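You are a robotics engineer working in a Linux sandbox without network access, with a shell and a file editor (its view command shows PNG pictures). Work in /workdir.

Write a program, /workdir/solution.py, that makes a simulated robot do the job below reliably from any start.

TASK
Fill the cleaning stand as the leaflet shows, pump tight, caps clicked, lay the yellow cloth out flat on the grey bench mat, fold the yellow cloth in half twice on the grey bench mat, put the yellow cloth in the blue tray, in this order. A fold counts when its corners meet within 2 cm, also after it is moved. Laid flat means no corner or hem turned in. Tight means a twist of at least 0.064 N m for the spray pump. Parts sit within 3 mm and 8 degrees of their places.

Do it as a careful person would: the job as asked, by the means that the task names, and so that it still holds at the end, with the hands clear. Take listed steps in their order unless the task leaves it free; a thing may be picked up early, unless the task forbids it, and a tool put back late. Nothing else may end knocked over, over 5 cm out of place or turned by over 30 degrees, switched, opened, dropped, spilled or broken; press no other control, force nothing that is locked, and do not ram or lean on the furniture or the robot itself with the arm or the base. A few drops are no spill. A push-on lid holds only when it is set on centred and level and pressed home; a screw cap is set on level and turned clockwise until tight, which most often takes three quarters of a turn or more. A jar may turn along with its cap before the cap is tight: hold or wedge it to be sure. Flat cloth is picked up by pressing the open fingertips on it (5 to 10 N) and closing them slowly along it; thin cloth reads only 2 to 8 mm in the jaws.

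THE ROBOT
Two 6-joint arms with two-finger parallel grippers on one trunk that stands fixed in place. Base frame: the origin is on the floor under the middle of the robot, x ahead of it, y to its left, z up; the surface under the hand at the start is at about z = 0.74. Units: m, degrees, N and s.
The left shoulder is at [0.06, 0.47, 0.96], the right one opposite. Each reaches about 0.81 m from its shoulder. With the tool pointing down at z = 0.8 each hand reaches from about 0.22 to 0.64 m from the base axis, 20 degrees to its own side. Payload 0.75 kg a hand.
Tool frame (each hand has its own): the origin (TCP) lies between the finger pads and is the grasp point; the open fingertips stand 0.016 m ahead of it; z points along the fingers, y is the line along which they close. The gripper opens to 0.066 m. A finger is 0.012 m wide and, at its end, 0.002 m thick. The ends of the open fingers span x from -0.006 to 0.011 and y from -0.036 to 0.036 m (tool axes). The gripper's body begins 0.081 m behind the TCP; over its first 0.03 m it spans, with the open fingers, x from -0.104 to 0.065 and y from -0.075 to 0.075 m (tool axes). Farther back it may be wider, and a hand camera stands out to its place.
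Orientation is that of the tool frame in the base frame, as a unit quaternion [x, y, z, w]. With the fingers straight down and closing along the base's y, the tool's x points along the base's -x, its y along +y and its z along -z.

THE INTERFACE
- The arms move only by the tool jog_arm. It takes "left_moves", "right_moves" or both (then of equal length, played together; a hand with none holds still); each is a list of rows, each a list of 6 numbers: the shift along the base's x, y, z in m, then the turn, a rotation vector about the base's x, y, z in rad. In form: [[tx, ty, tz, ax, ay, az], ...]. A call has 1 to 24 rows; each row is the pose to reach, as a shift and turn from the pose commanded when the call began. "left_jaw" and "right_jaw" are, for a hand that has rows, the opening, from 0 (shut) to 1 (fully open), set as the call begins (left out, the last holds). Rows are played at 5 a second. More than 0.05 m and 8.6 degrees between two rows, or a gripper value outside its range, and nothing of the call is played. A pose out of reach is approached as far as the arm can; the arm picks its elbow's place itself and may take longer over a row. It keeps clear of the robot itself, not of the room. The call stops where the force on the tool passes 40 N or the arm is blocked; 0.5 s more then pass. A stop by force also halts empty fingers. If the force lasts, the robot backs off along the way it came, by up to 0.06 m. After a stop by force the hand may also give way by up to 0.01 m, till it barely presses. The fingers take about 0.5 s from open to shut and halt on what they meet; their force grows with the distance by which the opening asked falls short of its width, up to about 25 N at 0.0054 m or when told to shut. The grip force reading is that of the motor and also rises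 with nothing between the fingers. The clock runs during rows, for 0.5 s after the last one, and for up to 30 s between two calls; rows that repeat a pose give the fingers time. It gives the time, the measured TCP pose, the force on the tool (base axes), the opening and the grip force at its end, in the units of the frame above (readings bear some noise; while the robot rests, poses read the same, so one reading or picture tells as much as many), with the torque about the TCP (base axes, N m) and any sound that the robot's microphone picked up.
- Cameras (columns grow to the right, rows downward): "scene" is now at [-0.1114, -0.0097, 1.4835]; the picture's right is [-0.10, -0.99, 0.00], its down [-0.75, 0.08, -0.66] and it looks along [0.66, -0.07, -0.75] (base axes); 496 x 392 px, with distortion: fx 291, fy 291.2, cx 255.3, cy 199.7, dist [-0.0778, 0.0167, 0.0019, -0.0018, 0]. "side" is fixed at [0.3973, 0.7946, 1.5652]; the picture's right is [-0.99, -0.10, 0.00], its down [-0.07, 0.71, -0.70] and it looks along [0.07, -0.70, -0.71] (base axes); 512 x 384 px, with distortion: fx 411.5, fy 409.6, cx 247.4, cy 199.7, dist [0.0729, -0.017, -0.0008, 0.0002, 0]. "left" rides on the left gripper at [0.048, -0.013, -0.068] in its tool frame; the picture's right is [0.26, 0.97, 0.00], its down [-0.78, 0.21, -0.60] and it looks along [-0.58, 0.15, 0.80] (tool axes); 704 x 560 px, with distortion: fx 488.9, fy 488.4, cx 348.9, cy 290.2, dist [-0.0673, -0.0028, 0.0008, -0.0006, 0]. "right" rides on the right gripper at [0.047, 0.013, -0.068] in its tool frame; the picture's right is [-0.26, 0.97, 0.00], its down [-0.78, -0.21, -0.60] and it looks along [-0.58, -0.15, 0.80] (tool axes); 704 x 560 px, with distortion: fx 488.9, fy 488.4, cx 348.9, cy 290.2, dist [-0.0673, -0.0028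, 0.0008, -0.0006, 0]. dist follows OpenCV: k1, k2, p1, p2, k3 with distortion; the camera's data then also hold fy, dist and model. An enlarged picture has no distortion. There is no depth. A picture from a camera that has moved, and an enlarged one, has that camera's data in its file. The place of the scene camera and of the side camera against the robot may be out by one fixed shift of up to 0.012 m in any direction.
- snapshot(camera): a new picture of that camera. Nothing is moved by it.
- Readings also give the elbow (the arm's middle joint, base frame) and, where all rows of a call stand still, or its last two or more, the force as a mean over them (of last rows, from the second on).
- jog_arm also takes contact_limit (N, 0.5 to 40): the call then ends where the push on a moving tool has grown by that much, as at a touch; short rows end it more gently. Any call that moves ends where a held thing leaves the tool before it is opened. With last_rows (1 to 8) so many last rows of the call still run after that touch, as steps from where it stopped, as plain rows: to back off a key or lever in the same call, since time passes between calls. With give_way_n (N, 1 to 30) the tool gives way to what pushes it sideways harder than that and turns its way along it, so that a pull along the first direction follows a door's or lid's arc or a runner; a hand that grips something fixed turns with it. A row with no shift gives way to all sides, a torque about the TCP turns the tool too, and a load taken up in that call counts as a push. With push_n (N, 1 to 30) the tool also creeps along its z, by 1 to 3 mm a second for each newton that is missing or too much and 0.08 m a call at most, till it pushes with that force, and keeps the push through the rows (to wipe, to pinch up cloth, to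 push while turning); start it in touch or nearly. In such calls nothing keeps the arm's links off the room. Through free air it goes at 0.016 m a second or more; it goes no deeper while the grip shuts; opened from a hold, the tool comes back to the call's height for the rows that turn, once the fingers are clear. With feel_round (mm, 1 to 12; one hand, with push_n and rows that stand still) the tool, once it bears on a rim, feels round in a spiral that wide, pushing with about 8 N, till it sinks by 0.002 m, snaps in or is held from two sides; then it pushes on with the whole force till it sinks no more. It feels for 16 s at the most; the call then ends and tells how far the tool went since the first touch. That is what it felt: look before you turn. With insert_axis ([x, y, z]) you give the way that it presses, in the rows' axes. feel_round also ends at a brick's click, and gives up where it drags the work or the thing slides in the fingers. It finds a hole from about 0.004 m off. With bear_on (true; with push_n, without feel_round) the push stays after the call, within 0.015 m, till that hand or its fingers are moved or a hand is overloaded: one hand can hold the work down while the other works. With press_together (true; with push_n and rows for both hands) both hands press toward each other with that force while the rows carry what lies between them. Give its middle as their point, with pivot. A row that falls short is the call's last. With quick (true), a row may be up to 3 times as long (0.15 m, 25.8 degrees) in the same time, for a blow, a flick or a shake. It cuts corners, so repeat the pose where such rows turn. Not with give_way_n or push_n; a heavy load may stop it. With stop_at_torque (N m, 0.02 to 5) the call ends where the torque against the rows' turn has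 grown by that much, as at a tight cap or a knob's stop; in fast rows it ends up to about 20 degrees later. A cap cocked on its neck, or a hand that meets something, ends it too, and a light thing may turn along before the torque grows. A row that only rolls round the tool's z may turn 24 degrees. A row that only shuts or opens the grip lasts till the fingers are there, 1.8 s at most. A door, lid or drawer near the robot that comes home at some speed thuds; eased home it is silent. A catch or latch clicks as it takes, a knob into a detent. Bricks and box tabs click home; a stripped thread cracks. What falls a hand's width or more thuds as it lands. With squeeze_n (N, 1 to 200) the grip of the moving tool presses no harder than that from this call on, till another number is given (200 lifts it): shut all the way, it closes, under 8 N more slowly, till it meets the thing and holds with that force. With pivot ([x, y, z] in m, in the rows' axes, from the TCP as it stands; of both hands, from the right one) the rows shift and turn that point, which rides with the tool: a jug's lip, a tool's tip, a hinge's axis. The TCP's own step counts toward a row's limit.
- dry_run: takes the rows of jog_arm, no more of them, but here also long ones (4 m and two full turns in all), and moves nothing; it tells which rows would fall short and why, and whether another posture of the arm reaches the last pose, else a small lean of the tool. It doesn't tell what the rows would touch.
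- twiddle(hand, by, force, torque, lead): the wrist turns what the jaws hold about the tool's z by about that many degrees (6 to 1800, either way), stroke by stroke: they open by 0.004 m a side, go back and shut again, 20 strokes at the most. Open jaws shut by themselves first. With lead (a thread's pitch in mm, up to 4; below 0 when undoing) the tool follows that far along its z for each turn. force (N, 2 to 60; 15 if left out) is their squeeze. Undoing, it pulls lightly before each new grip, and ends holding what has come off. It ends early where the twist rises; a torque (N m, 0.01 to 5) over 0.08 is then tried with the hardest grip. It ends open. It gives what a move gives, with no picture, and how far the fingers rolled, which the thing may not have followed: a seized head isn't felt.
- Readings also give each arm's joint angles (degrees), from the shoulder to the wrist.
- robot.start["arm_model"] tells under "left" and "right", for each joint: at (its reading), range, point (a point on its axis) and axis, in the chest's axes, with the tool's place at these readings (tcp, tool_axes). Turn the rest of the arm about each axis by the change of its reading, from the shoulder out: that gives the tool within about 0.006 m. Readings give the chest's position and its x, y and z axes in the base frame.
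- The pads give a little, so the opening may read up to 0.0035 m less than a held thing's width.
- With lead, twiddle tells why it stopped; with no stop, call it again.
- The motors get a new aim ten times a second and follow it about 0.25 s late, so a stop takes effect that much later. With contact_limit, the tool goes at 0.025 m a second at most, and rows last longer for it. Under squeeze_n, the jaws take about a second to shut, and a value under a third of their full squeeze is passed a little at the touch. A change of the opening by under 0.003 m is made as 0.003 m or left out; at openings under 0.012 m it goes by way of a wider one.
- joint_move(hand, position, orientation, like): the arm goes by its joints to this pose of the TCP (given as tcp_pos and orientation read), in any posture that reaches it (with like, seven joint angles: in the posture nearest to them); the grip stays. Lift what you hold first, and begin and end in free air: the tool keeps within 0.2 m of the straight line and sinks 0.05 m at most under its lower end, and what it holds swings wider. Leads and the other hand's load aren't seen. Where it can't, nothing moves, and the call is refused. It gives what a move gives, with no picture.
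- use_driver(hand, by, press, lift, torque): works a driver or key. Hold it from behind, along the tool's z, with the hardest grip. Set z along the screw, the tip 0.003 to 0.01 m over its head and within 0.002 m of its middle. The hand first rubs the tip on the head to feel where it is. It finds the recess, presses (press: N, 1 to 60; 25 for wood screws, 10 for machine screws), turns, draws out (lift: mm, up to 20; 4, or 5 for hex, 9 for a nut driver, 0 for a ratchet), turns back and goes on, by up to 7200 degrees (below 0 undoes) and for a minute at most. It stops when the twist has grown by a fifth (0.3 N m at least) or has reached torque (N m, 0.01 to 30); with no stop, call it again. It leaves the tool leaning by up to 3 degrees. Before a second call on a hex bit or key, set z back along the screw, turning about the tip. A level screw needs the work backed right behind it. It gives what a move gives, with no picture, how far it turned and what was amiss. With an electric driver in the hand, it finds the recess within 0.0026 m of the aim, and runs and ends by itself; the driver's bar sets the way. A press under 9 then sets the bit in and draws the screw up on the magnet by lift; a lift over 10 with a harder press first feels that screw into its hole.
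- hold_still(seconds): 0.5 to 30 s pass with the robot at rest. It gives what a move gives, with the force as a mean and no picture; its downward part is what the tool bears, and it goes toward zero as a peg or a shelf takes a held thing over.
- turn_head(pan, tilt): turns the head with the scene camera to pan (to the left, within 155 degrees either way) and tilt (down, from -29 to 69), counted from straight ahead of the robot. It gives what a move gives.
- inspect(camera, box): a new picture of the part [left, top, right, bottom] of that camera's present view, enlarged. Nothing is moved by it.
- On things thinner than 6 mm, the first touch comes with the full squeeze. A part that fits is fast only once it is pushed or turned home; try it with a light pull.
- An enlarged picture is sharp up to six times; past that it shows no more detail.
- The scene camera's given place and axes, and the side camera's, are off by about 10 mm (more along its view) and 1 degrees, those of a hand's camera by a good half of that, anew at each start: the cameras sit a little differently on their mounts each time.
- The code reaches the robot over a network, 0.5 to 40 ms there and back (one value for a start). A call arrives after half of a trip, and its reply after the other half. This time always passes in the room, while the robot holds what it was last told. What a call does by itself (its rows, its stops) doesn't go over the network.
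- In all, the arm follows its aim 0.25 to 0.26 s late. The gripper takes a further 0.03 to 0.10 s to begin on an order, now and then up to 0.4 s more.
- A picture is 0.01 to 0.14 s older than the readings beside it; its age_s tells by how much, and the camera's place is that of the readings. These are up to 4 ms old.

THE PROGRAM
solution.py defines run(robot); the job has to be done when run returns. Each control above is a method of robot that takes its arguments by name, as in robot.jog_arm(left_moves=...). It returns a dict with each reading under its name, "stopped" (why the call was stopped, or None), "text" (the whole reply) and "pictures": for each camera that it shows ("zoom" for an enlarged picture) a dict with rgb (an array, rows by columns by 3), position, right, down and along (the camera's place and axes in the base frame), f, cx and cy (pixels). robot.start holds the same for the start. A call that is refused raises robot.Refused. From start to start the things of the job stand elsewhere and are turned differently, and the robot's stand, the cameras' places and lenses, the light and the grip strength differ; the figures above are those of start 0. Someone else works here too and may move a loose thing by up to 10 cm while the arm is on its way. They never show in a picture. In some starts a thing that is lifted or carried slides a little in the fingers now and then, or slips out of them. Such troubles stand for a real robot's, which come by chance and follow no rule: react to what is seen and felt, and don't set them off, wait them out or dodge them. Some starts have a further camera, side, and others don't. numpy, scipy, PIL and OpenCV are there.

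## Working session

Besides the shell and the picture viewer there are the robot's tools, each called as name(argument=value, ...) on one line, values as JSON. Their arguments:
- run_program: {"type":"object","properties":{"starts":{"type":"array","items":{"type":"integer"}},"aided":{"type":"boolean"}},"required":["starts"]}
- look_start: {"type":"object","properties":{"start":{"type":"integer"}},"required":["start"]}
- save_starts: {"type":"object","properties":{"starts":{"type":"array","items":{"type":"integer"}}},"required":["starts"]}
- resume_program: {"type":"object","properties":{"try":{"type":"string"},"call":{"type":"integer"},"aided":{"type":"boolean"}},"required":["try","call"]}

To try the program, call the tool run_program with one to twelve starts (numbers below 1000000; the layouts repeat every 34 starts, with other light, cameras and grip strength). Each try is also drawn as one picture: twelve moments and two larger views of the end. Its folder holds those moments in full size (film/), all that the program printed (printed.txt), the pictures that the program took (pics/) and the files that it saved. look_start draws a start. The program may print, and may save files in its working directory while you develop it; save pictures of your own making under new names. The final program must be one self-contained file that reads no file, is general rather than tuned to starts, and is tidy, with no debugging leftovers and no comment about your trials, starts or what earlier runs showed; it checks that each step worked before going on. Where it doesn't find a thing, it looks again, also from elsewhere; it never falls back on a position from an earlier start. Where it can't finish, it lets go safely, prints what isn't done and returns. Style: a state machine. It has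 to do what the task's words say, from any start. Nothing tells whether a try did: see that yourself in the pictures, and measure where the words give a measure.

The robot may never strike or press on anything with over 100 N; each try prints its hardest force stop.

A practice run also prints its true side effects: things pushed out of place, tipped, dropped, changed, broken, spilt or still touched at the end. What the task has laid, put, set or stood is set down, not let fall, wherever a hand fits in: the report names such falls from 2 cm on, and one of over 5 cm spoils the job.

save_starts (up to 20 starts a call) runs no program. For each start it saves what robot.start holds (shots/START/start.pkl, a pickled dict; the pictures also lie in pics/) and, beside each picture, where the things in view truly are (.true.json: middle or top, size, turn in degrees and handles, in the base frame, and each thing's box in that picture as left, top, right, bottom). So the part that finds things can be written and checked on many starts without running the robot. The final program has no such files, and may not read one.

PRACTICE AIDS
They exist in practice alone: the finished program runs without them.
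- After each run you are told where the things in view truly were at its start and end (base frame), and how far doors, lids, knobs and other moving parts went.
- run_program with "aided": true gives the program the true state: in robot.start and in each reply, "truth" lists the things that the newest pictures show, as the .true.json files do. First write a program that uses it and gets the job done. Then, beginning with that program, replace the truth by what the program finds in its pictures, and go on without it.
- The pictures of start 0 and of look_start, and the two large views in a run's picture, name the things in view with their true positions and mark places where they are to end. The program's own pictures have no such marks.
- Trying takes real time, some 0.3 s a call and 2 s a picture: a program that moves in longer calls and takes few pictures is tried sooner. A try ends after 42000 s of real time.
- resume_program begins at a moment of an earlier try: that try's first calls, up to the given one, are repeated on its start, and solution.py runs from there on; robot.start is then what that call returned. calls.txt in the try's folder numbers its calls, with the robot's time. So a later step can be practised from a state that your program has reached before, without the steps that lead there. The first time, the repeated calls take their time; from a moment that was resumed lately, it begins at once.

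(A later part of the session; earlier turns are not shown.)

```bash
cd /workdir; cat parts/p75_stand.py
```

```text
# ---------------------------------------------------------------- filling the stand

CLICK_FORCES = range(9, 76, 6)
COLLAR_GRIP, COLLAR_SQUEEZE = (0.0645, 0.014, 0.002), 16
STROKE_STEP, TURN_BETWEEN_LOOKS = 8 * DEG, 300 * DEG
THREAD_TRAVEL, BOTTLE_PLAY = 0.0035, 0.006
TIGHT_TWIST, STUCK_STROKES = 0.14, 2  # the twist as the wrist reads it, with its own friction
NUDGES = np.array([[0, 0, 0]] * 3 + [[1, 1, 0], [-1, -1, 0], [1, -1, 0], [-1, 1, 0]] * 2) * 1.3 * MM


class Fitter(Mover):
    """Picks the parts up and mounts them."""

    def __init__(self, bench):
        super().__init__(bench)
        self.hand, self.load, self.origin, self.sighted = "left", None, None, None
        self.wedge, self.thread_started, self.stuck = 9, False, 0.0

    @property
    def arm(self):
        return self.cell.arms[self.hand]

    def use(self, hand):
        self.park(set(HANDS) - {hand})
        self.hand = hand

    def glide(self, *legs):
        """Go straight from pose to pose; each leg is a pose and the length of the rows that lead to it."""
        starts = [self.arm.pose] + [pose for pose, _ in legs]
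        self.cell.follow({self.hand: [pose for start, (end, step) in zip(starts, legs)
                                      for pose in straight(self.hand, start, end, step)]})

    def plan(self, name):
        """The next transfer of a part, and whether it leads to the part's seat."""
        start, end = self.bench.things[name].pose, Pose(self.bench.seat(name).p, np.eye(3))
        direct = self.planner.transfer(name, start, end, entry_of(name))
        if direct and direct.cost < 90:
            return direct, True
        relay = self.planner.relay(name, start, end, entry_of(name))
        if not direct and not relay:
            raise Trouble(f"no grip on the {name} is within reach")
        return (relay, False) if relay and (not direct or relay.cost < direct.cost) else (direct, True)

    def hover_over(self, grip, tool, gap):
        """Go near a part with open fingers, and look whether and exactly where it is; returns the tool pose to suit."""
        name = grip.name
        thing = self.bench.things[name]
        before = thing.pose
        self.travel({self.hand: tool * HOVER}, grip.opening(gap))
        views, others = [self.cell.view(self.hand)], self.bench.others(name)
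        self.bench.glimpses = views
        found, seated = Thing(thing.shape, before), self.bench.is_by_seat(name)
        edges = fit_edges(found, views, wobble(1.5 * MM, 1.5 * MM, 2 * DEG), others) if seated else home_in(found, views, others)
        if seated and edges < 0.55:
            found, edges = self.bench.on_seat(name, self.bench.seat(name), views)
        note("  hover", name, edges, before.offset_to(found.pose)[:3] * 1e3)
        if edges < (0.35 if seated else 0.52):
            self.bench.forget(name)
            raise Trouble(f"the {name} is not where it was")
        thing.pose = found.pose
        tool = (found.pose * before.inverse() * tool if is_lying(thing)
                else tool.shifted(found.point(grip.height) - before.world(UP * grip.height)))
        self.check_room(name, tool, -0.002)
        return tool

    def check_room(self, name, tool, least):
        base = [MOUNTS[name][0]] if MOUNTS[name][0] in PARTS else []
        if self.bench.arm_room(self.hand, tool, self.arm.width, [name] + base) < least:
            raise Trouble(f"the {name} needs another grip")

    def reach_round(self, grip, tool):
        """Bring the open fingers round a part."""
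        self.glide((tool.toward(tool * HOVER, 0.25), 0.025), (tool, 0.008))
        note("  at", self.arm.pose.offset_to(tool)[:3] * 1e3)
        if length(self.arm.pose.p - tool.p) > 0.007:
            raise Trouble(f"the fingers did not get round the {grip.name}")

    def close_on(self, grip, squeeze):
        opening, self.cell.heard, self.bench.glimpses = self.arm.width, "", []
        self.cell.grip({self.hand: 0}, 2, squeeze_n=squeeze)
        note("  width", self.arm.width * 1e3, grip.width * 1e3)
        if not 0.65 * grip.width < self.arm.width < grip.width + 0.004:
            self.let_go(opening)
            self.bench.glimpses = [self.cell.view(self.hand)]
            self.bench.forget(grip.name)
            raise Trouble(f"the fingers did not close on the {grip.name}")

    def pick(self, transfer):
        grip = transfer.grip
        self.use(transfer.hand)
        self.reach_round(grip, self.hover_over(grip, transfer.pick.tool, transfer.pick.gap))
        self.close_on(grip, grip.part.squeeze)
        part = self.bench.things.pop(grip.name)
        axis = self.arm.pose.R.T @ part.pose.R[:, 2] * [1, 0, 1]
        middle = self.arm.pose.local(part.point(grip.height)) * [1, 0, 1]
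        grip.held = Pose(middle - unit(axis) * grip.height, turn_between(grip.held.R[:, 2], axis) @ grip.held.R)
        self.load, self.origin = grip, part.pose
        self.glide((self.arm.pose.shifted(UP * 0.03), 0.012))
        self.check_hold()

    def has_lost_load(self):
        return self.arm.width < self.load.width * (0.78 if "left the tool" in self.cell.heard else 0.4)

    def check_hold(self):
        if self.has_lost_load():
            raise Trouble(f"the {self.load.name} has slipped out of the fingers")

    def carry(self, goal):
        self.travel({self.hand: goal}, load=self.load)
        self.check_hold()

    def let_go(self, width):
        """Open the fingers and draw them back."""
        self.cell.grip({self.hand: width}, squeeze_n=200)
        self.load = None
        clear = self.arm.pose * HOVER
        self.glide((self.arm.pose.toward(clear, 0.3), 0.01), (clear, 0.025))
        if not self.arm.anchored:
            self.cell.anchor(self.hand, clear)

    def set_down(self, tool, place):
        """Put the load down at a place on the bench, with the tool about at that pose."""
        def sight():
            self.refit_load([self.cell.view(self.hand)])
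            return place

        grip, block = self.load, self.bench.things.get("block")
        if block and block.distance(place.p[None])[0] < 0:
            self.carry(tool.shifted(UP * 0.045))
            self.insert(sight, block.shape.height - HOLE_FLOOR)
        else:
            self.carry(tool.shifted(UP * 0.028))
            self.glide((self.tool_for(sight()).shifted(-UP * 0.002), 0.007))
        self.let_go(grip.opening(0.012))
        self.bench.things[grip.name] = Thing(grip.part.shape, place)
        if home_in(self.bench.things[grip.name], [self.cell.view(self.hand)], self.bench.others(grip.name)) < 0.45:
            self.bench.forget(grip.name)
            raise Trouble(f"the {grip.name} did not stay where it was put")

    def put_back(self):
        """Put the load down where it was taken, or else on a free spot; if that has failed before, right below the hand."""
        grip, origin, self.origin = self.load, self.origin, None
        if self.has_lost_load():
            self.let_go(grip.opening(0.012))
            self.bench.glimpses = [self.cell.view(self.hand)]
            return
        for place in [origin] + self.planner.free_places(grip.name) if origin else []:
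            stance = self.planner.stance(self.hand, grip, place, LEAVING_GAPS, 0.03)
            if stance.tool:
                return self.set_down(stance.tool, place)
        drop = (self.arm.pose * grip.held).world(grip.part.skin)[:, 2].min() - TABLE
        path = straight(self.hand, self.arm.pose, self.arm.pose.shifted(-UP * drop), 0.007)
        self.cell.play({self.hand: self.arm.aims_along(path)}, contact_limit=20)
        self.let_go(grip.opening(0.012))

    def tool_for(self, place):
        """The tool pose, turned as little as may be, that holds the load's axis on that of the place."""
        held, tool = self.load.held, self.arm.pose
        R = turn_between(tool.R @ held.R[:, 2], place.R[:, 2]) @ tool.R
        return Pose(place.p - R @ held.p, R)

    def refit_load(self, views):
        """Find how the part sits in the fingers now."""
        grip, held, tool, others = self.load, self.load.held, self.arm.pose, self.bench.others()
        thing, pivot = Thing(grip.part.held_shape, tool * held), tool.R @ held.R[:, 2] * grip.height
        x, y, z = tool.R.T
        freedom = twists([x * 1.5 * MM, y * 0.5 * MM, z * 1.5 * MM], [y * 2.5 * DEG, x * 0.7 * DEG, z * 0.7 * DEG], pivot)
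        edges = fit_edges(thing, views, freedom, others)
        if edges < 0.6:
            other = Thing(thing.shape, tool * held)
            for step in (2.0, 1.0):
                steps = np.arange(-6, 7)[:, None] * step
                take_best(other, views, grid_of(twists(steps * x * MM), twists(steps * z * MM),
                                                twists(turns=steps * y * 2 * DEG, about=pivot)), others, step * MM)
            edges, thing = max((edges, thing), (fit_edges(other, views, freedom, others) - 0.03, other), key=lambda pair: pair[0])
        note("  in hand", edges, (tool.inverse() * thing.pose).p * 1e3 - held.p * 1e3,
             angle_between(thing.pose.R[:, 2], tool.R @ held.R[:, 2]) / DEG)
        if edges > 0.42:
            grip.held = tool.inverse() * thing.pose

    def range_load(self, hand_view, head_view):
        """The hand's camera tells poorly how far off the load's foot is; the head's camera may tell it better."""
        tool, others = self.arm.pose, self.bench.others()
        first, second = (Thing(self.load.part.held_shape, tool * self.load.held) for _ in range(2))
        ray = unit(first.pose.p - hand_view.pose.p)
        side = unit(np.cross(ray, first.pose.p - head_view.pose.p))
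        steps = np.arange(-5, 6)[:, None] * MM
        take_best(second, [head_view], grid_of(twists(steps * 0.8 * ray), twists(steps * 0.5 * side)), others)
        shares = [fit_edges(thing, [head_view], twists([ray * slack, side * slack / 2]), others, (1.2, 0.9))
                  for thing, slack in ((first, 0.1 * MM), (second, 1.5 * MM))]
        note("  ranged", np.round(shares, 2), (second.pose.p - first.pose.p) * 1e3)
        if shares[1] > max(0.55, shares[0] + 0.12):
            self.load.held = tool.inverse() * second.pose

    def sight_seat(self):
        """Look at the held part and its seat together; returns the seat as the hand's camera has it."""
        bench, name = self.bench, self.load.name
        base_name = MOUNTS[name][0]
        base = bench.things[base_name]
        rim = seat_of(name, base).p + UP * entry_of(name)
        views = [self.cell.view(self.hand), self.cell.view("scene", rim + UP * 0.02, 0.07)]
        others = bench.others(base_name) + [Thing(PARTS[name].shape, self.arm.pose * self.load.held)]
        if base_name != "stand":
            note("  base", fit_edges(base, views, wobble(0.7 * MM, 0.5 * MM, 1 * DEG), others))
        near = Thing(base.shape, base.pose)
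        near_edges = fit_edges(near, views[:1], twists(np.diag([1.5, 1.5, 0.5]) * MM), others)
        far = Thing(base.shape, near.pose)
        far_edges = fit_edges(far, views[1:], twists(views[1].pose.R.T[:2] * 2 * MM), others)
        note("  sight", near_edges, far_edges, (near.pose.p - base.pose.p) * 1e3, (far.pose.p - near.pose.p) * 1e3)
        if base_name == "stand" and max(near_edges, far_edges) < 0.4:
            raise Trouble("the stand is not where it was")
        if not self.sighted or min(near_edges, far_edges) > 0.6:
            self.sighted = seat_of(name, near), near.pose.p - far.pose.p
        seat, head_error = self.sighted
        views[1].pose = views[1].pose.shifted(head_error)
        self.refit_load(views)
        self.range_load(*views)
        return seat

    def insert(self, sight, entry):
        """Lower the load that deep into the seat that sight returns; where it lands on the rim, lift it and look again.

        A part that lands on the rim tips toward the hole and takes the hand along, which shows the way.
        """
        hint, caught = np.zeros(3), max(entry - 0.0075, 0.003)
        self.cell.heard, self.sighted = "", None
        for nudge in NUDGES:
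            seat, width = sight(), self.arm.width
            goal = self.tool_for(Pose(seat.p + nudge + hint, np.eye(3)))
            self.check_room(self.load.name, goal, -0.005)
            self.glide((goal.shifted(UP * (entry + 0.006)), 0.008), (goal.shifted(UP * caught), 0.004))
            off = self.arm.pose.p - goal.p - UP * caught
            note("  caught", off * 1e3)
            hint = unit(at_height(off, 0)) * 1.0 * MM if length(off[:2]) > 2 * MM else hint / 2
            if off[2] < 1.3 * MM and (length(off[:2]) < 2.8 * MM or off[2] < -2 * MM):
                self.glide((goal.shifted(-UP * 0.0015), 0.005))
                note("  in", goal.offset_to(self.arm.pose)[:3] * 1e3, (self.arm.width - width) * 1e3)
                if self.arm.pose.p[2] < goal.p[2] + 0.006 and self.arm.width > width - 0.002:
                    return seat
            self.glide((goal.shifted(UP * (entry + 0.017)), 0.008))
            self.check_hold()
        raise Trouble(f"the {self.load.name} does not go into its place")

    def press_home(self, name):
        """Press on the cap with the shut fingertips, harder and harder, till it clicks; returns whether it did."""
        cap, R = self.bench.things[name], self.arm.pose.R
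        tips = np.concatenate(finger_pieces(0)[:2]) @ R.T
        weights = np.exp((tips[:, 2].min() - tips[:, 2]) / (0.7 * MM))
        touch = Pose(cap.point(cap.shape.height) - weights @ tips / weights.sum(), R)
        self.travel({self.hand: touch.shifted(UP * 0.025)}, 0)
        self.cell.heard = ""
        self.glide((touch.shifted(UP * 0.008), 0.008), (touch.shifted(-UP * 0.001), 0.003))
        rest = self.arm.aim
        for force in CLICK_FORCES:
            if "snap" not in self.cell.heard and self.arm.anchored and self.arm.force[2] < 33:
                self.cell.play({self.hand: [rest + self.arm.pushing(-UP * force)] * 2})
                note("  press", force, (self.arm.pose.p - touch.p) * 1e3, self.arm.force)
        self.glide((self.arm.pose.shifted(UP * 0.02), 0.008))
        self.let_go(0.04)
        return "snap" in self.cell.heard

    def check_mount(self, name, seat):
        """Look whether the part sits in its place; if it leans or stands proud there, note how."""
        thing, edges = self.bench.on_seat(name, seat, [self.cell.view(self.hand)])
        note("  mounted", name, edges, (thing.pose.p - seat.p) * 1e3, angle_between(thing.pose.R[:, 2], UP) / DEG)
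        if edges < 0.4:
            self.bench.forget(name)
            raise Trouble(f"the {name} is not in its place")
        self.bench.things[name] = thing
        if not sits_right(name, thing, seat):
            self.bench.mounted.discard(name)
            raise Trouble(f"the {name} does not sit right")
        if name in HOLES:
            thing.pose.p[2] = seat.p[2]
        self.bench.mounted.add(name)

    def screwing_stroke(self):
        """A grip on the pump's collar from above, and the longest clockwise run of tool poses that is clear."""
        pump, best = self.bench.things["spray pump"], (0, None, None)
        for lean, bend in itertools.product((0, 8, 16, 24), (24, 16)):
            handicap = lean / 2 + 24 - bend
            if best[0] + handicap < 30:
                grip = Grip("spray pump", lean * DEG, *COLLAR_GRIP)
                tools = [Pose(pump.point(grip.height) - UP * grip.height, rot_z(-yaw)) * grip.held.inverse()
                         for yaw in np.arange(0, 2 * np.pi, STROKE_STEP)]
                clear = [all(within_reach("left", pose, bend * DEG) and self.bench.arm_room(
                    "left", pose, grip.opening(0.014), ["spray pump", "spray bottle"]) > 0.003
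                    for pose in (tool, tool * HOVER)) for tool in tools]
                for fits, run in itertools.groupby(zip(clear * 2, tools * 2), key=lambda pair: pair[0]):
                    run = [tool for _, tool in run]
                    if fits and len(run) > 7 and (len(run) - handicap > best[0] or not best[1]):
                        best = len(run) - handicap, grip, run
        if not best[1]:
            raise Trouble("the hand has no room to turn the pump")
        return best[1:]

    def wedging(self, aim):
        """How the wrist has to be led aside for one finger to jam the bottle in its hole.

        The push goes against the way that the wrist swings, so that it takes from the joints' friction in the force reading.
        """
        side = -unit(at_height(forward(self.hand, aim).R[:, 1], 0))
        wrist = jacobian(self.hand, aim)[:3, 3:5]
        lead = np.linalg.lstsq(wrist, side * BOTTLE_PLAY, rcond=None)[0] + COMPLIANCE[3:5] * (self.wedge * side @ wrist)
        return np.r_[0, 0, 0, lead, 0]

    def twist(self, tools):
        """Turn the held pump through these poses till it sticks; returns how many it went through.

        To start the thread, the pump is pressed down, and at first not wedged.
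        """
        arm, starting, done, stiff, free = self.arm, not self.thread_started, 0, 0, False
        plain = np.array(arm.aims_along([tool.shifted(-UP * 0.002 * starting) for tool in tools]))
        plain += arm.pushing(-UP * 4) * starting
        aims = [aim + self.wedging(aim) * (ramp(k, 6, 12) if starting else 1) for k, aim in enumerate(plain)]
        self.thread_started = True
        while done < len(aims) and stiff < 2:
            rows = aims[done:done + (2 if stiff else 3 if self.stuck else 5)]
            stopped = self.cell.play({self.hand: rows})
            if stopped or arm.width < 0.018:
                self.wedge *= 0.75 if stopped and "force" in stopped else 1
                self.stuck += stiff - 0.5 * (free and stiff)
                self.shake_off()
                raise Trouble("the stroke was cut short")
            done += len(rows)
            twist = -arm.torque @ forward(self.hand, arm.q).R[:, 2]
            note("  twisted", done, "%.2f" % twist, tools[done - 1].offset_to(arm.pose)[:3] * 1e3, arm.force, arm.width)
            probe("twist")
            stiff = stiff + 1 if twist > TIGHT_TWIST else 0
            free = free or done > 3 and not stiff
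        self.stuck = max(self.stuck + (stiff == 2) - 0.5 * free, 0)
        self.cell.play({self.hand: [plain[done - 1]]})
        return done

    def shake_off(self):
        """Open the fingers as wide as there is room, for the collar may cling to a fingertip."""
        roomy = [width for width in (0.044, 0.048, 0.054)
                 if self.bench.arm_room(self.hand, self.arm.pose, width, ["spray pump", "spray bottle"]) > 0.001]
        self.cell.grip({self.hand: max(roomy, default=0.04)}, 2, squeeze_n=200)

    def tighten(self):
        """Screw the pump on till stroke after stroke sticks, or it is time to look at it; returns whether they did.

        A stroke that sticks only after some way counts half: the pump may just have come home, or the bottle has turned along.
        """
        self.use("left")
        grip, tools = self.screwing_stroke()
        first = self.hover_over(grip, tools[0], 0.014)
        tools = [tool.shifted(first.p - tools[0].p) for tool in tools]
        turned = 0
        while True:
            self.reach_round(grip, tools[0])
            self.close_on(grip, COLLAR_SQUEEZE)
            done = self.twist(tools)
            self.shake_off()
            turned += done * STROKE_STEP
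            if self.stuck >= STUCK_STROKES or turned > TURN_BETWEEN_LOOKS * (1 + self.stuck):
                self.let_go(grip.opening(0.014))
                return self.stuck >= STUCK_STROKES
            self.cell.grip({self.hand: grip.opening(0.014)})
            self.cell.follow({self.hand: [tool.toward(tool * HOVER, 0.2) for tool in tools[done - 1::-1]]})

    def screwed_down(self):
        """How far the pump has gone down the bottle's neck."""
        seat = self.bench.seat("spray pump")
        self.check_mount("spray pump", seat)
        return seat.p[2] - self.bench.things["spray pump"].pose.p[2]
```

```bash
cd /workdir; cat parts/p85_cloth.py
```

```text
# ---------------------------------------------------------------- holding the cloth

TIP = Pose(FINGERTIP, np.eye(3))
PEEK = Pose([0.028, 0, -0.09], np.eye(3))
# How far a hand with the cloth in it may lean outward from its shoulder and sideways, the least first.
LEANS = sorted(itertools.product(np.arange(-24, 77, 4) * DEG, np.arange(-32, 33, 8) * DEG),
               key=lambda lean: np.hypot(lean[0], 1.5 * lean[1]))
SIDE = {"left": 1, "right": -1}
AHEAD, LEFT = np.eye(3)[:2]
LEAST_GAP, GOOD_GAP = 0.036, 0.06  # between the two arms
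PINCH_STEP = {1: 0.003, 2: 0.013, 4: 0.015}  # by how much the finger on so many layers stands higher than the one beside them


def cheapest(planner, options):
    """The plan, without its cost, for the best of the options; the planner raises Trouble where it finds none."""
    plans = []
    for option in options:
        with suppress(Trouble):
            plans.append(planner(*option))
    if not plans:
        raise Trouble("the cloth is out of reach")
    return min(plans, key=lambda plan: plan[0])[1:]


def gap_between(points, others):
    return min(cKDTree(points).query(others, distance_upper_bound=GOOD_GAP)[0].min(), GOOD_GAP)


def patch(corner, first, second):
    """Points all over the parallelogram that two sides span from a corner."""
    shares = np.linspace(0, 1, 16)
    return (corner + shares[:, None, None] * first + shares[:, None] * second).reshape(-1, 3)


class Pinch:
    """A hold on a hem: one fingertip starts just outside it, the other one a bite inside."""

    def __init__(self, hem, inward, bite, layers=1, gap=0.008):
        self.inward, self.layers, self.opening, self.step = inward, layers, bite + gap, PINCH_STEP[layers]
        self.spot = at_height(hem + inward * (bite - self.opening / 2), TABLE)
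        self.tool, self.yaw, self.pinned = None, 0.0, None
        self.flap, self.beside = bite, 0.0

    def tool_at(self, yaw, tilt):
        """The tool with its open fingertips on the table, the outer one lower by the cloth's thickness."""
        R = tool_down(yaw, tilt)
        R = turn(np.cross(self.closing(R), UP) * self.step / self.opening) @ R
        return Pose(at_height(self.spot - R @ FINGERTIP, TABLE + fingertip_drop(R, self.opening)), R)

    def closing(self, R):
        """The way from the outer finger to the inner one."""
        return R[:, 1] * np.sign(R[:, 1] @ self.inward)

    def shift(self, shift):
        self.spot, self.tool = self.spot + at_height(shift, 0), self.tool.shifted(at_height(shift, 0))


class Holder(Mover):
    """Takes hold of the cloth, carries it and lets it go."""

    def __init__(self, bench):
        super().__init__(bench)
        self.holding = []

    def look(self, layers=1):
        """The cloth's whole outline, with the hands out of the way."""
        self.park()
        rough = Outline(self.cell.view("scene"))
        view = self.cell.view("scene", rough.points, 0.04)
        self.bench.mark_cloth([view])
        return Outline(view, layers)

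    def tip(self, hand):
        return self.cell.arms[hand].pose * TIP

    def arms_gap(self, poses, width):
        """How far the arms keep from each other, truly or as the robot reckons it from its readings."""
        if len(poses) < 2:
            return np.inf
        read = {hand: forward(hand, inverse(hand, poses[hand]) - self.cell.calibration.offsets(hand)) for hand in HANDS}
        return min(gap_between(*(arm_skin(hand, both[hand], width) for hand in HANDS)) for both in (poses, read))

    def closing_room(self, tool, opening):
        """How far the line along which the fingertips close keeps from the things."""
        return self.bench.room(tool.world(FINGERTIP + np.outer(np.linspace(-0.5, 0.5, 9) * opening, LEFT)), ["cloth"]).min()

    def ways_to(self, hand, pinch, most_skew, end):
        """Costs, yaws and tool poses for a pinch, the plainest first; end is a place and a turn for the wrist to get to."""
        ways = [(abs(tilt) + abs(skew) * 45 / max(most_skew, 45), bearing(pinch.inward) + (skew + flip) * DEG, tilt * DEG)
                for skew in range(-most_skew, most_skew + 1, 15) for flip in (-90, 90) for tilt in range(-30, 46, 5)]
        for cost, yaw, tilt in sorted(ways):
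            tool = pinch.tool_at(yaw, tilt)
            if (all(within_reach(hand, pose, 20 * DEG) for pose in (tool, tool * PEEK))
                    and self.closing_room(tool, pinch.opening) > 0.012):
                first = inverse(hand, tool)[5]
                last = inverse(hand, Pose(end[0], tool_down(yaw + end[1])))[5] if end else first
                if not end or abs(last) < 150 * DEG and abs(last - first) < np.pi:
                    room = self.bench.arm_room(hand, tool, pinch.opening, ["cloth"])
                    if room > 0.001 and self.bench.arm_room(hand, tool * PEEK, JAW_SPAN, ["cloth"]) > 0.008:
                        yield cost + posture_cost(hand, tool) + abs(last) / DEG / 10 + 15 * (room < 0.005), yaw, tool

    def plan_pinches(self, pinches, most_skew, ends=None):
        """Give the pinches the best tool poses that go together; returns what they cost."""
        ways = [[(*way, arm_skin(hand, way[2], pinch.opening)) for way in itertools.islice(
            self.ways_to(hand, pinch, most_skew, ends and ends[hand]), 8 if len(pinches) == 1 else 60)]
            for hand, pinch in pinches.items()]
        best = np.inf, None
        for choice in sorted(itertools.product(*ways), key=lambda choice: sum(way[0] for way in choice)):
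            cost = sum(way[0] for way in choice)
            if cost < best[0] and (len(choice) == 1 or gap_between(choice[0][3], choice[1][3]) > LEAST_GAP):
                gap = min(self.arms_gap({hand: way[2] * back for hand, way in zip(pinches, choice)}, width)
                          for back, width in ((UNTURNED, 0.045), (PEEK, JAW_SPAN)))
                cost += 1.5 * max(GOOD_GAP - gap, 0) / MM
                best = (cost, choice) if gap > LEAST_GAP and cost < best[0] else best
        if not best[1]:
            raise Trouble("the cloth is out of reach")
        for pinch, way in zip(pinches.values(), best[1]):
            pinch.yaw, pinch.tool = way[1:3]
        return best[0]

    def held_at(self, hand, tip, R):
        """The tool with its fingertips there that leans least from R, within reach and clear of the things."""
        outward = unit(at_height(tip - SHOULDER[hand], 0))
        for out, aside in LEANS:
            pose = Pose(tip, turn(np.cross(outward, UP) * out + outward * aside) @ R) * TIP.inverse()
            roll, pitch = inverse(hand, pose)[3:5]
            if (within_reach(hand, pose, 22 * DEG) and abs(roll) < 70 * DEG and 23 * DEG < pitch < 116 * DEG
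                    and self.bench.arm_room(hand, pose, 0.025, ["cloth"]) > 0.003):
                return pose
        raise Trouble(f"the {hand} hand cannot hold the cloth where it has to")

    def shifted_hold(self, hand, shift):
        """The tool with its fingertips shifted from where they are, or as near to that as the arm gets."""
        tip = self.tip(hand).shifted(shift)
        try:
            return self.held_at(hand, tip.p, tip.R)
        except Trouble:
            return pulled_in(hand, tip * TIP.inverse())

    def posed(self, pinches, tips, turning=0.0, upright=True):
        """Tool poses that have the pinched spots at these places, turned by that much; two hands lean apart."""
        middle = np.mean(list(tips.values()), 0)
        for apart in (12, 24, 36) if upright else (0, 8, 16):
            poses = {hand: self.held_at(hand, tips[hand], turn(np.cross(unit(middle - tips[hand]), UP) * apart * DEG)
                                        @ rot_z(turning) @ (tool_down(pinch.yaw) if upright else pinch.tool.R))
                     for hand, pinch in pinches.items()}
            if self.arms_gap(poses, 0.02) > LEAST_GAP:
                return poses
        raise Trouble("the hands would come too near each other")

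    def sweep(self, waypoints, step=0.03):
        """Lead the fingertips straight from one set of tool poses to the next, and check that they keep the cloth."""
        if not waypoints:
            return
        arms = self.cell.arms
        paths = {hand: [arms[hand].pose] for hand in waypoints[0]}
        for poses in waypoints:
            legs = {hand: (path[-1] * TIP, poses[hand] * TIP) for hand, path in paths.items()}
            shares = max((eased(start.offset_to(end), step) for start, end in legs.values()), key=len)
            for hand, (start, end) in legs.items():
                paths[hand] += [start.toward(end, share) * TIP.inverse() for share in shares]
        self.cell.follow({hand: path[1:] for hand, path in paths.items()})
        note("  swept", [(hand, (arms[hand].pose.p - path[-1].p) * 1e3, arms[hand].width) for hand, path in paths.items()])
        if any(arms[hand].width < 0.0008 for hand in self.holding):
            raise Trouble("the cloth has slipped out of the fingers")

    def peek(self, pinches):
        """Go above the pinches with open fingers; returns the outline that each hand's camera sees."""
        self.park(set(HANDS) - set(pinches))
        self.travel({hand: pinch.tool * PEEK for hand, pinch in pinches.items()}, JAW_SPAN)
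        return {hand: Outline(self.cell.view(hand), pinch.layers) for hand, pinch in pinches.items()}

    def take(self, pinches):
        """Press the open fingertips on the cloth, close them along it and lift it a little."""
        cell, arms = self.cell, self.cell.arms
        if min(self.closing_room(pinch.tool, pinch.opening) for pinch in pinches.values()) < 0.008:
            raise Trouble("the fingers would catch more than the cloth")
        above = {z: {hand: pinch.tool.shifted(UP * z * MM) for hand, pinch in pinches.items()} for z in (70, 35, 20, 1)}
        cell.move_both(above[70], 0.03, {hand: pinch.opening for hand, pinch in pinches.items()}, squeeze_n=200)
        self.sweep([above[20]], 0.02)
        self.sweep([above[1]], 0.008)
        self.press_down(pinches)
        for hand, pinch in pinches.items():
            pinch.pinned = self.tip(hand).p + pinch.closing(arms[hand].pose.R) * arms[hand].width / 2
        self.holding = list(pinches)
        self.close_slowly(pinches)
        note("  pinched", [(hand, (arms[hand].pose.p - pinches[hand].tool.p) * 1e3, arms[hand].width) for hand in pinches])
        self.sweep([above[35]], 0.015)
        for hand in pinches:
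            if not arms[hand].anchored:
                cell.anchor(hand, arms[hand].pose.shifted(UP * 0.015))
        probe("taken")

    def press_down(self, pinches):
        """Push harder, a few newtons at a time, till the fingertips are down and sink no more."""
        arms, pressing = self.cell.arms, list(pinches)
        for _ in range(4):
            before = {hand: arms[hand].pose.p[2] for hand in pressing}
            self.cell.play({hand: [arms[hand].aim + arms[hand].pushing(-UP * 4)] for hand in pressing})
            note("  press", [(hand, (arms[hand].pose.p - pinches[hand].tool.p) * 1e3, arms[hand].force) for hand in pressing])
            pressing = [hand for hand in pressing if arms[hand].force[2] < 12
                        and not before[hand] - 0.0015 < arms[hand].pose.p[2] < pinches[hand].tool.p[2] + 0.002]
            if not pressing:
                break

    def close_slowly(self, pinches):
        for share in (0.65, 0.3, 0):
            self.cell.grip({hand: pinch.opening * share for hand, pinch in pinches.items()}, 1 if share else 2)

    def let_go(self, outward=np.zeros(3)):
        """Open the fingers, ease them off the held hem that way, and open them wide before they rise."""
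        hands, self.holding = self.holding, []
        for wider, shift in ((0.024, outward * 0.006 + UP * 0.014), (0.022, UP * 0.055)):
            self.cell.grip({hand: self.cell.arms[hand].width + wider for hand in hands}, 2, squeeze_n=200)
            self.sweep([{hand: self.shifted_hold(hand, shift) for hand in hands}], 0.02)

    def put_down(self):
        """Lower whatever is held of the cloth, and let go of it."""
        hands, self.holding = [hand for hand in self.holding if self.cell.arms[hand].width > 0.0008], []
        if hands:
            self.sweep([{hand: self.shifted_hold(hand, UP * (TABLE + 0.03 - self.tip(hand).p[2])) for hand in hands}])
            self.holding = hands
            self.let_go()


# ---------------------------------------------------------------- spreading the cloth

BITE, BESIDE = 0.035, 0.016
HANGING, HALF_HEM = CLOTH_SIDE - BITE, 0.13
# The way of a single held corner, from the work place: high enough for the cloth to hang free, then down to its near left.
TRAIL = np.array([[0.15, 0, 0.42], [0.24, -0.12, 0.4], [0.18, -0.05, 0.27], [0.035, 0.125, 0.014]])


def turning_to_square(left, right):
    """How far two corners have to be turned to lie side by side."""
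    return wrap(np.pi / 2 - bearing(left.place - right.place))


def laying_line(start, end, hanging):
    """Distances along the table and heights through which a hanging cloth is laid down taut, with a drag at first."""
    slack = max(start - end - hanging - 0.02, 0)
    return [(start, hanging + 0.002), (start - 0.028, hanging - 0.01), (start - slack - 0.06, hanging - 0.04),
            (end + 0.06, 0.06), (end, 0.014)]


class Spreader(Holder):
    """Gets the cloth flat by hanging it from two corners, or by drawing one corner out."""

    def __init__(self, bench):
        super().__init__(bench)
        self.chance = np.random.default_rng(0)
        self.area_when_hung, self.last_held, self.setbacks = 0.0, [], 0

    def near_edge(self):
        """How near to the robot the cloth may lie on the mat."""
        return max(self.bench.mat_point(0.008, 0)[0], PLATFORM_EDGE[0] + 0.085)

    def crowding(self, points):
        """How much the things crowd a cloth that covers these points."""
        return sum(max(0, 1 - thing.distance(points + UP * 0.01).min() / 0.04) ** 2 for thing in self.bench.others())

    def work_place(self):
        """The middle of the near hem, for a cloth that lies clear of the things and near to both hands."""
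        square = patch(-LEFT * CLOTH_SIDE / 2, AHEAD * CLOTH_SIDE, LEFT * CLOTH_SIDE)
        near, tray = self.near_edge(), self.bench.things["tray"].pose.p
        places = [np.array([near + x, tray[1] + y, TABLE]) for x in (0, 0.01) for y in np.arange(0.24, 0.42, 0.005)]
        return min(places, key=lambda place: self.crowding(square + place) + abs(place[1]) - place[0])

    def choices(self, outline, place, stuck):
        """The corners and pairs of corners by which to take the cloth, each with its worth."""
        def trust(corner):
            spent = self.setbacks and any(length(at_height(corner.place - spot, 0)) < 0.07 for spot in self.last_held)
            return (0.1 + 0.9 * corner.quality) * (0.35 if spent else 1)

        options = [(0.001, (Corner(outline.points, outline.shown, index),)) for index in range(0, len(outline.points), 20)]
< truncated lines 276-337 >
..."""Both hands lift a corner each, and bring them side by side over the work place."""
        turning, along = turning_to_square(*pair), unit(pair[0].place - pair[1].place)
        if abs(turning) > 125 * DEG:
            raise Trouble("the arms would cross")
        pinches = {}
        for hand, corner in zip(HANDS, pair):
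            hem = corner.edges[np.argmax(corner.edges @ along * -SIDE[hand])]
            inward = np.cross(hem, UP) * np.sign(np.cross(hem, UP) @ corner.inward)
            pinches[hand] = Pinch(corner.place + (corner.inward @ hem) * hem * BESIDE * 1.4, inward, BITE)
        self.plan_pinches(pinches, 90, {hand: (place + LEFT * SIDE[hand] * 0.135, turning) for hand in HANDS})
        start, gap = (pinches["left"].spot + pinches["right"].spot) / 2, length(pinches["left"].spot - pinches["right"].spot)
        waypoints = []
        for share, z in ((0, 0.12), (0.3, 0.2), (0.65, 0.27), (1, HANGING + 0.055)):
            middle, half = start + (place + AHEAD * 0.15 - start) * share + UP * z, (gap + (0.19 - gap) * share) / 2
            tips = {hand: middle + rot_z(turning * share) @ along * SIDE[hand] * half for hand in HANDS}
            waypoints.append(self.posed(pinches, tips, turning * share))
        self.plan_lay(pinches, place, HALF_HEM, turning)
        return pinches, waypoints

    def level_with(self, pinches, place, half, turning, ahead, z):
        """Tool poses for a hem that hangs square to the work place."""
        return self.posed(pinches, {hand: place + [ahead, SIDE[hand] * half, z] for hand in HANDS}, turning)

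    def plan_lay(self, pinches, place, half, turning):
        """The way on which the hanging cloth is laid down toward the robot, from as far ahead as there is room."""
        for ahead in np.arange(0.36, 0.265, -0.005):
            swept = patch(place + [0.26, -CLOTH_SIDE / 2, 0.01], AHEAD * (ahead - 0.26), LEFT * CLOTH_SIDE)
            if ahead < 0.285 or self.bench.room(swept, ["cloth", "tray"]).min() > 0.006:
                spots = [(ahead, HANGING + 0.03)] + laying_line(ahead, min(BITE, ahead - 0.28), HANGING)
                with suppress(Trouble):
                    return [self.level_with(pinches, place, half, turning, *spot) for spot in spots]
        raise Trouble("there is no room to lay the cloth out")

    def half_gap(self):
        return length(self.tip("left").p - self.tip("right").p) / 2

    def pull_taut(self, pinches, place, turning):
        """Take the hands apart till the cloth holds them back; returns whether it did within one side's length."""
        lags = []
        for half in np.arange(0.103, CLOTH_SIDE / 2 + 0.005, 0.007):
            self.sweep([self.level_with(pinches, place, half, turning, 0.15, HANGING + 0.055)])
            lags.append(half - self.half_gap())
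            note("  stretch", half * 2e3, self.half_gap() * 2e3)
            if lags[-1] > min(min(lags) + 0.003, 0.006):
                return True
        return False

    def lay_out(self, pinches, place, turning):
        """Pull the held hem taut and lay the cloth down; corners that prove to be opposite are not laid side by side."""
        taut = self.pull_taut(pinches, place, turning)
        probe("hang")
        if not taut:
            self.cell.grip({"left": 0.04}, 2)
            self.holding = ["right"]
            self.park(["left"])
            self.sweep([self.posed({"right": pinches["right"]}, {"right": tip}, turning) for tip in place + TRAIL])
            return
        try:
            waypoints = self.plan_lay(pinches, place, self.half_gap() - 0.001, turning)
        except Trouble:
            waypoints = self.plan_lay(pinches, place, HALF_HEM, turning)
        note("  lay from", (waypoints[0]["left"] * TIP).p[0] - place[0])
        self.sweep(waypoints[:1], 0.025)
        self.cell.grip(dict.fromkeys(HANDS, 0), 3)
        self.sweep(waypoints[1:], 0.015)
        probe("laid")


# ---------------------------------------------------------------- folding the cloth and putting it away

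# For a fold of so many layers: the bite, how far from the corner it is taken, and how far outside the hem the finger starts.
FOLD_PINCH = {1: (BITE, BESIDE, 0.008), 2: (0.048, 0.024, 0.005)}
FLAP_LOSS = {1: 0.0, 2: 0.002}  # by how much the hem lands short of where it was pinched
LEVEL_RUN = {1: 0.028, 2: 0.004}  # the held side comes down at 45 degrees, and is drawn level for this last stretch
# The second fold takes more length from the outer layer than from the inner one. The first fold is made with its upper
# layer that far ahead, so that both ends of the strip share the difference.
LEAD = 0.007
STACK_BITE = 0.052


def folding_way(ends, layers):
    """The way in which the held side goes to meet these ends: to the right for the first fold, ahead for the second."""
    return np.cross(UP, unit(ends[1] - ends[0])) * (-1 if layers == 1 else 1)


class Folder(Spreader):
    """Folds the flat cloth corner to corner, and lays the folded cloth in the tray."""

    def __init__(self, bench):
        super().__init__(bench)
        self.open_sides = [-LEFT, AHEAD]

    def near_pinches(self, quad, layers, ends=None):
        """Pinches for both hands by the corners of the quad's near side."""
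        along, (bite, beside, gap) = unit(quad[1] - quad[0]), FOLD_PINCH[layers]
        pinches = {hand: Pinch(corner + along * SIDE[hand] * beside, np.cross(UP, along), bite, layers, gap)
                   for hand, corner in zip(HANDS, quad)}
        self.plan_pinches(pinches, 15, ends)
        return pinches

    def strip_places(self):
        """The corners of strips that the first fold may leave, pointing ahead, the handiest first."""
        places, near = [], self.near_edge()
        for y, skew in itertools.product(np.arange(-0.15, 0.05, 0.01), np.arange(-24, 1, 6) * DEG):
            ahead, left = heading(skew) * CLOTH_SIDE, heading(skew + np.pi / 2) * CLOTH_SIDE / 2
            corner = np.array([near + left[0] / 2, y, TABLE]) - left / 2
            cost = self.crowding(patch(corner - 0.25 * left, ahead, 1.3 * left)) + 4 * abs(y + 0.06) + 0.8 * abs(skew)
            places.append((cost, corner + np.array([left, 0 * left, ahead, ahead + left])))
        return [quad for _, quad in sorted(places, key=lambda place: place[0])]

    def half_lay(self, pinches, ends, turning):
        """The way on which a hanging cloth is laid down sideways to its middle, beginning with its hem at these ends."""
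        along, half = unit(ends[1] - ends[0]), length(pinches["left"].spot - pinches["right"].spot) / 2
        line = ((-0.045, HANGING + 0.045), (-0.045, HANGING + 0.002), (-0.017, HANGING - 0.01), (0.045, HANGING - 0.04),
                (0.15, 0.118))
        return [self.posed(pinches, {hand: ends.mean(0) + np.cross(UP, along) * back + UP * z - along * SIDE[hand] * half * 0.99
                                     for hand in HANDS}, turning) for back, z in line]

    def plan_first_fold(self, quad):
        """Pinches on the near hem, the way on which the far half is then laid down sideways, and where it ends."""
        for strip in self.strip_places()[:16]:
            ends, along = strip[1:3], unit(strip[2] - strip[1])
            turning = wrap(bearing(along) - bearing(quad[1] - quad[0]))
            with suppress(Trouble):
                self.plan_second_fold(strip)
                pinches = self.near_pinches(quad, 1, {hand: (end, turning) for hand, end in zip(HANDS, ends)})
                spots = np.array([pinch.spot for pinch in pinches.values()])
                half, above = (spots[0] - spots[1]) / 2, ends.mean(0) - np.cross(UP, along) * 0.045
                rise = [spots.mean(0) + AHEAD * x + UP * z for x, z in ((0.04, 0.13), (0.11, HANGING + 0.03))]
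                stations = [(middle, 0) for middle in rise] + [
                    (at_height(rise[1] + (above - rise[1]) * share, TABLE + HANGING + 0.045), share) for share in (1 / 3, 2 / 3)]
                waypoints = [self.posed(pinches, {hand: middle + rot_z(turning * share) @ half * SIDE[hand] * 0.99
                                                  for hand in HANDS}, turning * share) for middle, share in stations]
                return pinches, waypoints + self.half_lay(pinches, ends, turning), ends
        raise Trouble("there is no room to fold the cloth")

    def plan_second_fold(self, quad):
        """Pinches on the strip's near end, the way on which they draw it nearer, and where its far end then is."""
        pinches = self.near_pinches(quad, 2)
        spots, ahead = np.mean([pinch.spot for pinch in pinches.values()], 0), unit(quad[2:].mean(0) - quad[:2].mean(0))
        shift = ahead * min(0.01, self.near_edge() + 0.01 - spots[0])
        landed, lifted = (self.posed(pinches, {hand: pinch.spot + shift + ahead * x + UP * z for hand, pinch in pinches.items()},
                                     upright=False) for x, z in ((0.18, 0.02), (0, 0.12)))
        return pinches, [lifted], quad[[3, 2]] + shift - ahead * 0.075

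    def sight_corner(self, outline, pinch, place, inward):
        """The corner that a pinch belongs to, as the hand's camera sees it; the pinch is moved along with it."""
        (seen,), hems = square_corners([outline], place[None], [inward], 0.025, 0.05)
        note("  corner", hems, (seen - place) * 1e3)
        if hems < 2:
            raise Trouble("the cloth is not where it was")
        pinch.shift(seen - place)
        return seen

    def sight_ends(self, ends, reach, layers, cameras=("scene", *HANDS)):
        """Where the ends of the side that lies on the table are, as far as these cameras see them."""
        along, way, outlines = unit(ends[1] - ends[0]), folding_way(ends, layers), []
        for camera in cameras:
            view = self.cell.view(camera, ends if camera == "scene" else None, 0.08)
            with suppress(Trouble):
                outlines.append(Outline(view, layers))
        seen, hems = square_corners(outlines, ends, [unit(along * side - way) for side in (1, -1)], reach, 0.04)
        note("  ends", hems, (seen - ends)[:, :2] * 1e3)
        probe("ends", seen)
        return seen

    def follow_ends(self, ends, layers):
        """The ends, as far as the folding has dragged them along; the fingers are too near to show more."""
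        way = folding_way(ends, layers)
        return ends + np.outer((self.sight_ends(ends, 0.02, layers, HANDS) - ends) @ way, way)

    def take_corners(self, quad, pinches):
        """Take the near side, and note how far from its corners each hand holds it; returns the side's length."""
        along, inward = unit(quad[1] - quad[0]), pinches["left"].inward
        corners = [self.sight_corner(near, pinches[hand], corner, unit(inward + along * SIDE[hand]))
                   for (hand, near), corner in zip(self.peek(pinches).items(), quad)]
        probe("corners", corners)
        self.take(pinches)
        for pinch, corner in zip(pinches.values(), corners):
            pinch.flap, pinch.beside = (pinch.pinned - corner) @ inward, (pinch.pinned - corner) @ along
        note("  flaps", {h: (p.flap * 1e3, p.beside * 1e3, self.cell.arms[h].width * 1e3) for h, p in pinches.items()})
        return length(corners[1] - corners[0])

    def short_of(self, pinches, ends, back):
        """Tool poses that far short of those from which the held corners drop onto the ends."""
        layers, along = pinches["left"].layers, unit(ends[1] - ends[0])
        way, z = folding_way(ends, layers), TABLE + 0.021 + 2 * layers * LAYER + max(back - LEVEL_RUN[layers], 0) * (back > 0)
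        tips = {hand: at_height(end + along * (pinch.beside + LEAD * (layers == 1))
                                - way * (pinch.flap - FLAP_LOSS[layers] + back), z)
                for (hand, pinch), end in zip(pinches.items(), ends)}
        turning = wrap(bearing(np.cross(UP, along)) - bearing(pinches["left"].inward))
        return self.posed(pinches, tips, turning, upright=layers == 1)

    def draw_over(self, pinches, ends, *backs):
        self.sweep([self.short_of(pinches, ends, back) for back in backs], 0.013)

    def land(self, pinches, ends, width):
        """Draw the held side over the lying half, and again where that has been dragged along; returns its ends."""
        layers = pinches["left"].layers
        for reach, backs in ((0.07, [0.125]), (0.025, [0.08, 0.05, 0.028])):
            ends = self.sight_ends(ends, reach, layers)
            if layers == 2:
                ends[0] = ends[1] + unit(ends[0] - ends[1]) * width
            self.draw_over(pinches, ends, *backs)
        ends = self.follow_ends(ends, layers)
        self.draw_over(pinches, ends, 0.012, 0)
        for _ in range(2):
            aimed, ends = ends, self.follow_ends(ends, layers)
            if length(ends - aimed).max() < 0.005:
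                break
            self.draw_over(pinches, ends, 0.05, 0.028, 0.012, 0)
        return ends

    def fold(self, quad, pinches, waypoints, ends):
        """Take the near side along the waypoints, and lay it down so that the corners meet."""
        layers = pinches["left"].layers
        note("  FOLD", layers, ends)
        width = self.take_corners(quad, pinches)
        self.sweep(waypoints[:-4], 0.025)
        self.sweep(waypoints[-4:], 0.015)
        ends = self.land(pinches, ends, width)
        probe("folded", (pinches, ends))
        self.open_sides[layers - 1] = folding_way(ends, layers)
        self.let_go(self.open_sides[layers - 1])
        probe("released")

    def stow(self, outline):
        """Lift the folded cloth by its four corners and lay it down along the tray's diagonal."""
        quad, tray = outline.quad(), self.bench.things["tray"].pose
        corner = quad[(quad @ sum(self.open_sides)).argmax()]
        inward, diagonal = unit(quad.mean(0) - corner), 2 * length(quad.mean(0) - corner)
        way = max((tray.R @ heading(angle * DEG) for angle in range(45, 360, 90)), key=lambda way: -way @ inward)
        turning = wrap(bearing(-way) - bearing(inward))
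        pinch = Pinch(corner, inward, STACK_BITE, 4)
        pinches, hanging = {"right": pinch}, diagonal - STACK_BITE
        self.plan_pinches(pinches, 15, {"right": (tray.p, turning)})
        waypoints = [self.posed(pinches, {"right": pinch.spot + inward * 0.03 + UP * (hanging + 0.05)})]
        line = [(0.125, hanging + 0.04)] + laying_line(0.125, STACK_BITE - 0.01 - diagonal / 2, hanging)
        waypoints += [self.posed(pinches, {"right": tray.p - way * back + UP * (z + 0.016)}, turning) for back, z in line]
        self.sight_corner(self.peek(pinches)["right"], pinch, corner, inward)
        self.take(pinches)
        self.sweep(waypoints[:1], 0.015)
        probe("stack up")
        self.sweep(waypoints[1:2], 0.02)
        self.sweep(waypoints[2:], 0.012)
        probe("stack down")
        self.let_go(way)
        probe("released")
        self.open_sides = [rot_z(turning) @ side for side in self.open_sides]
```

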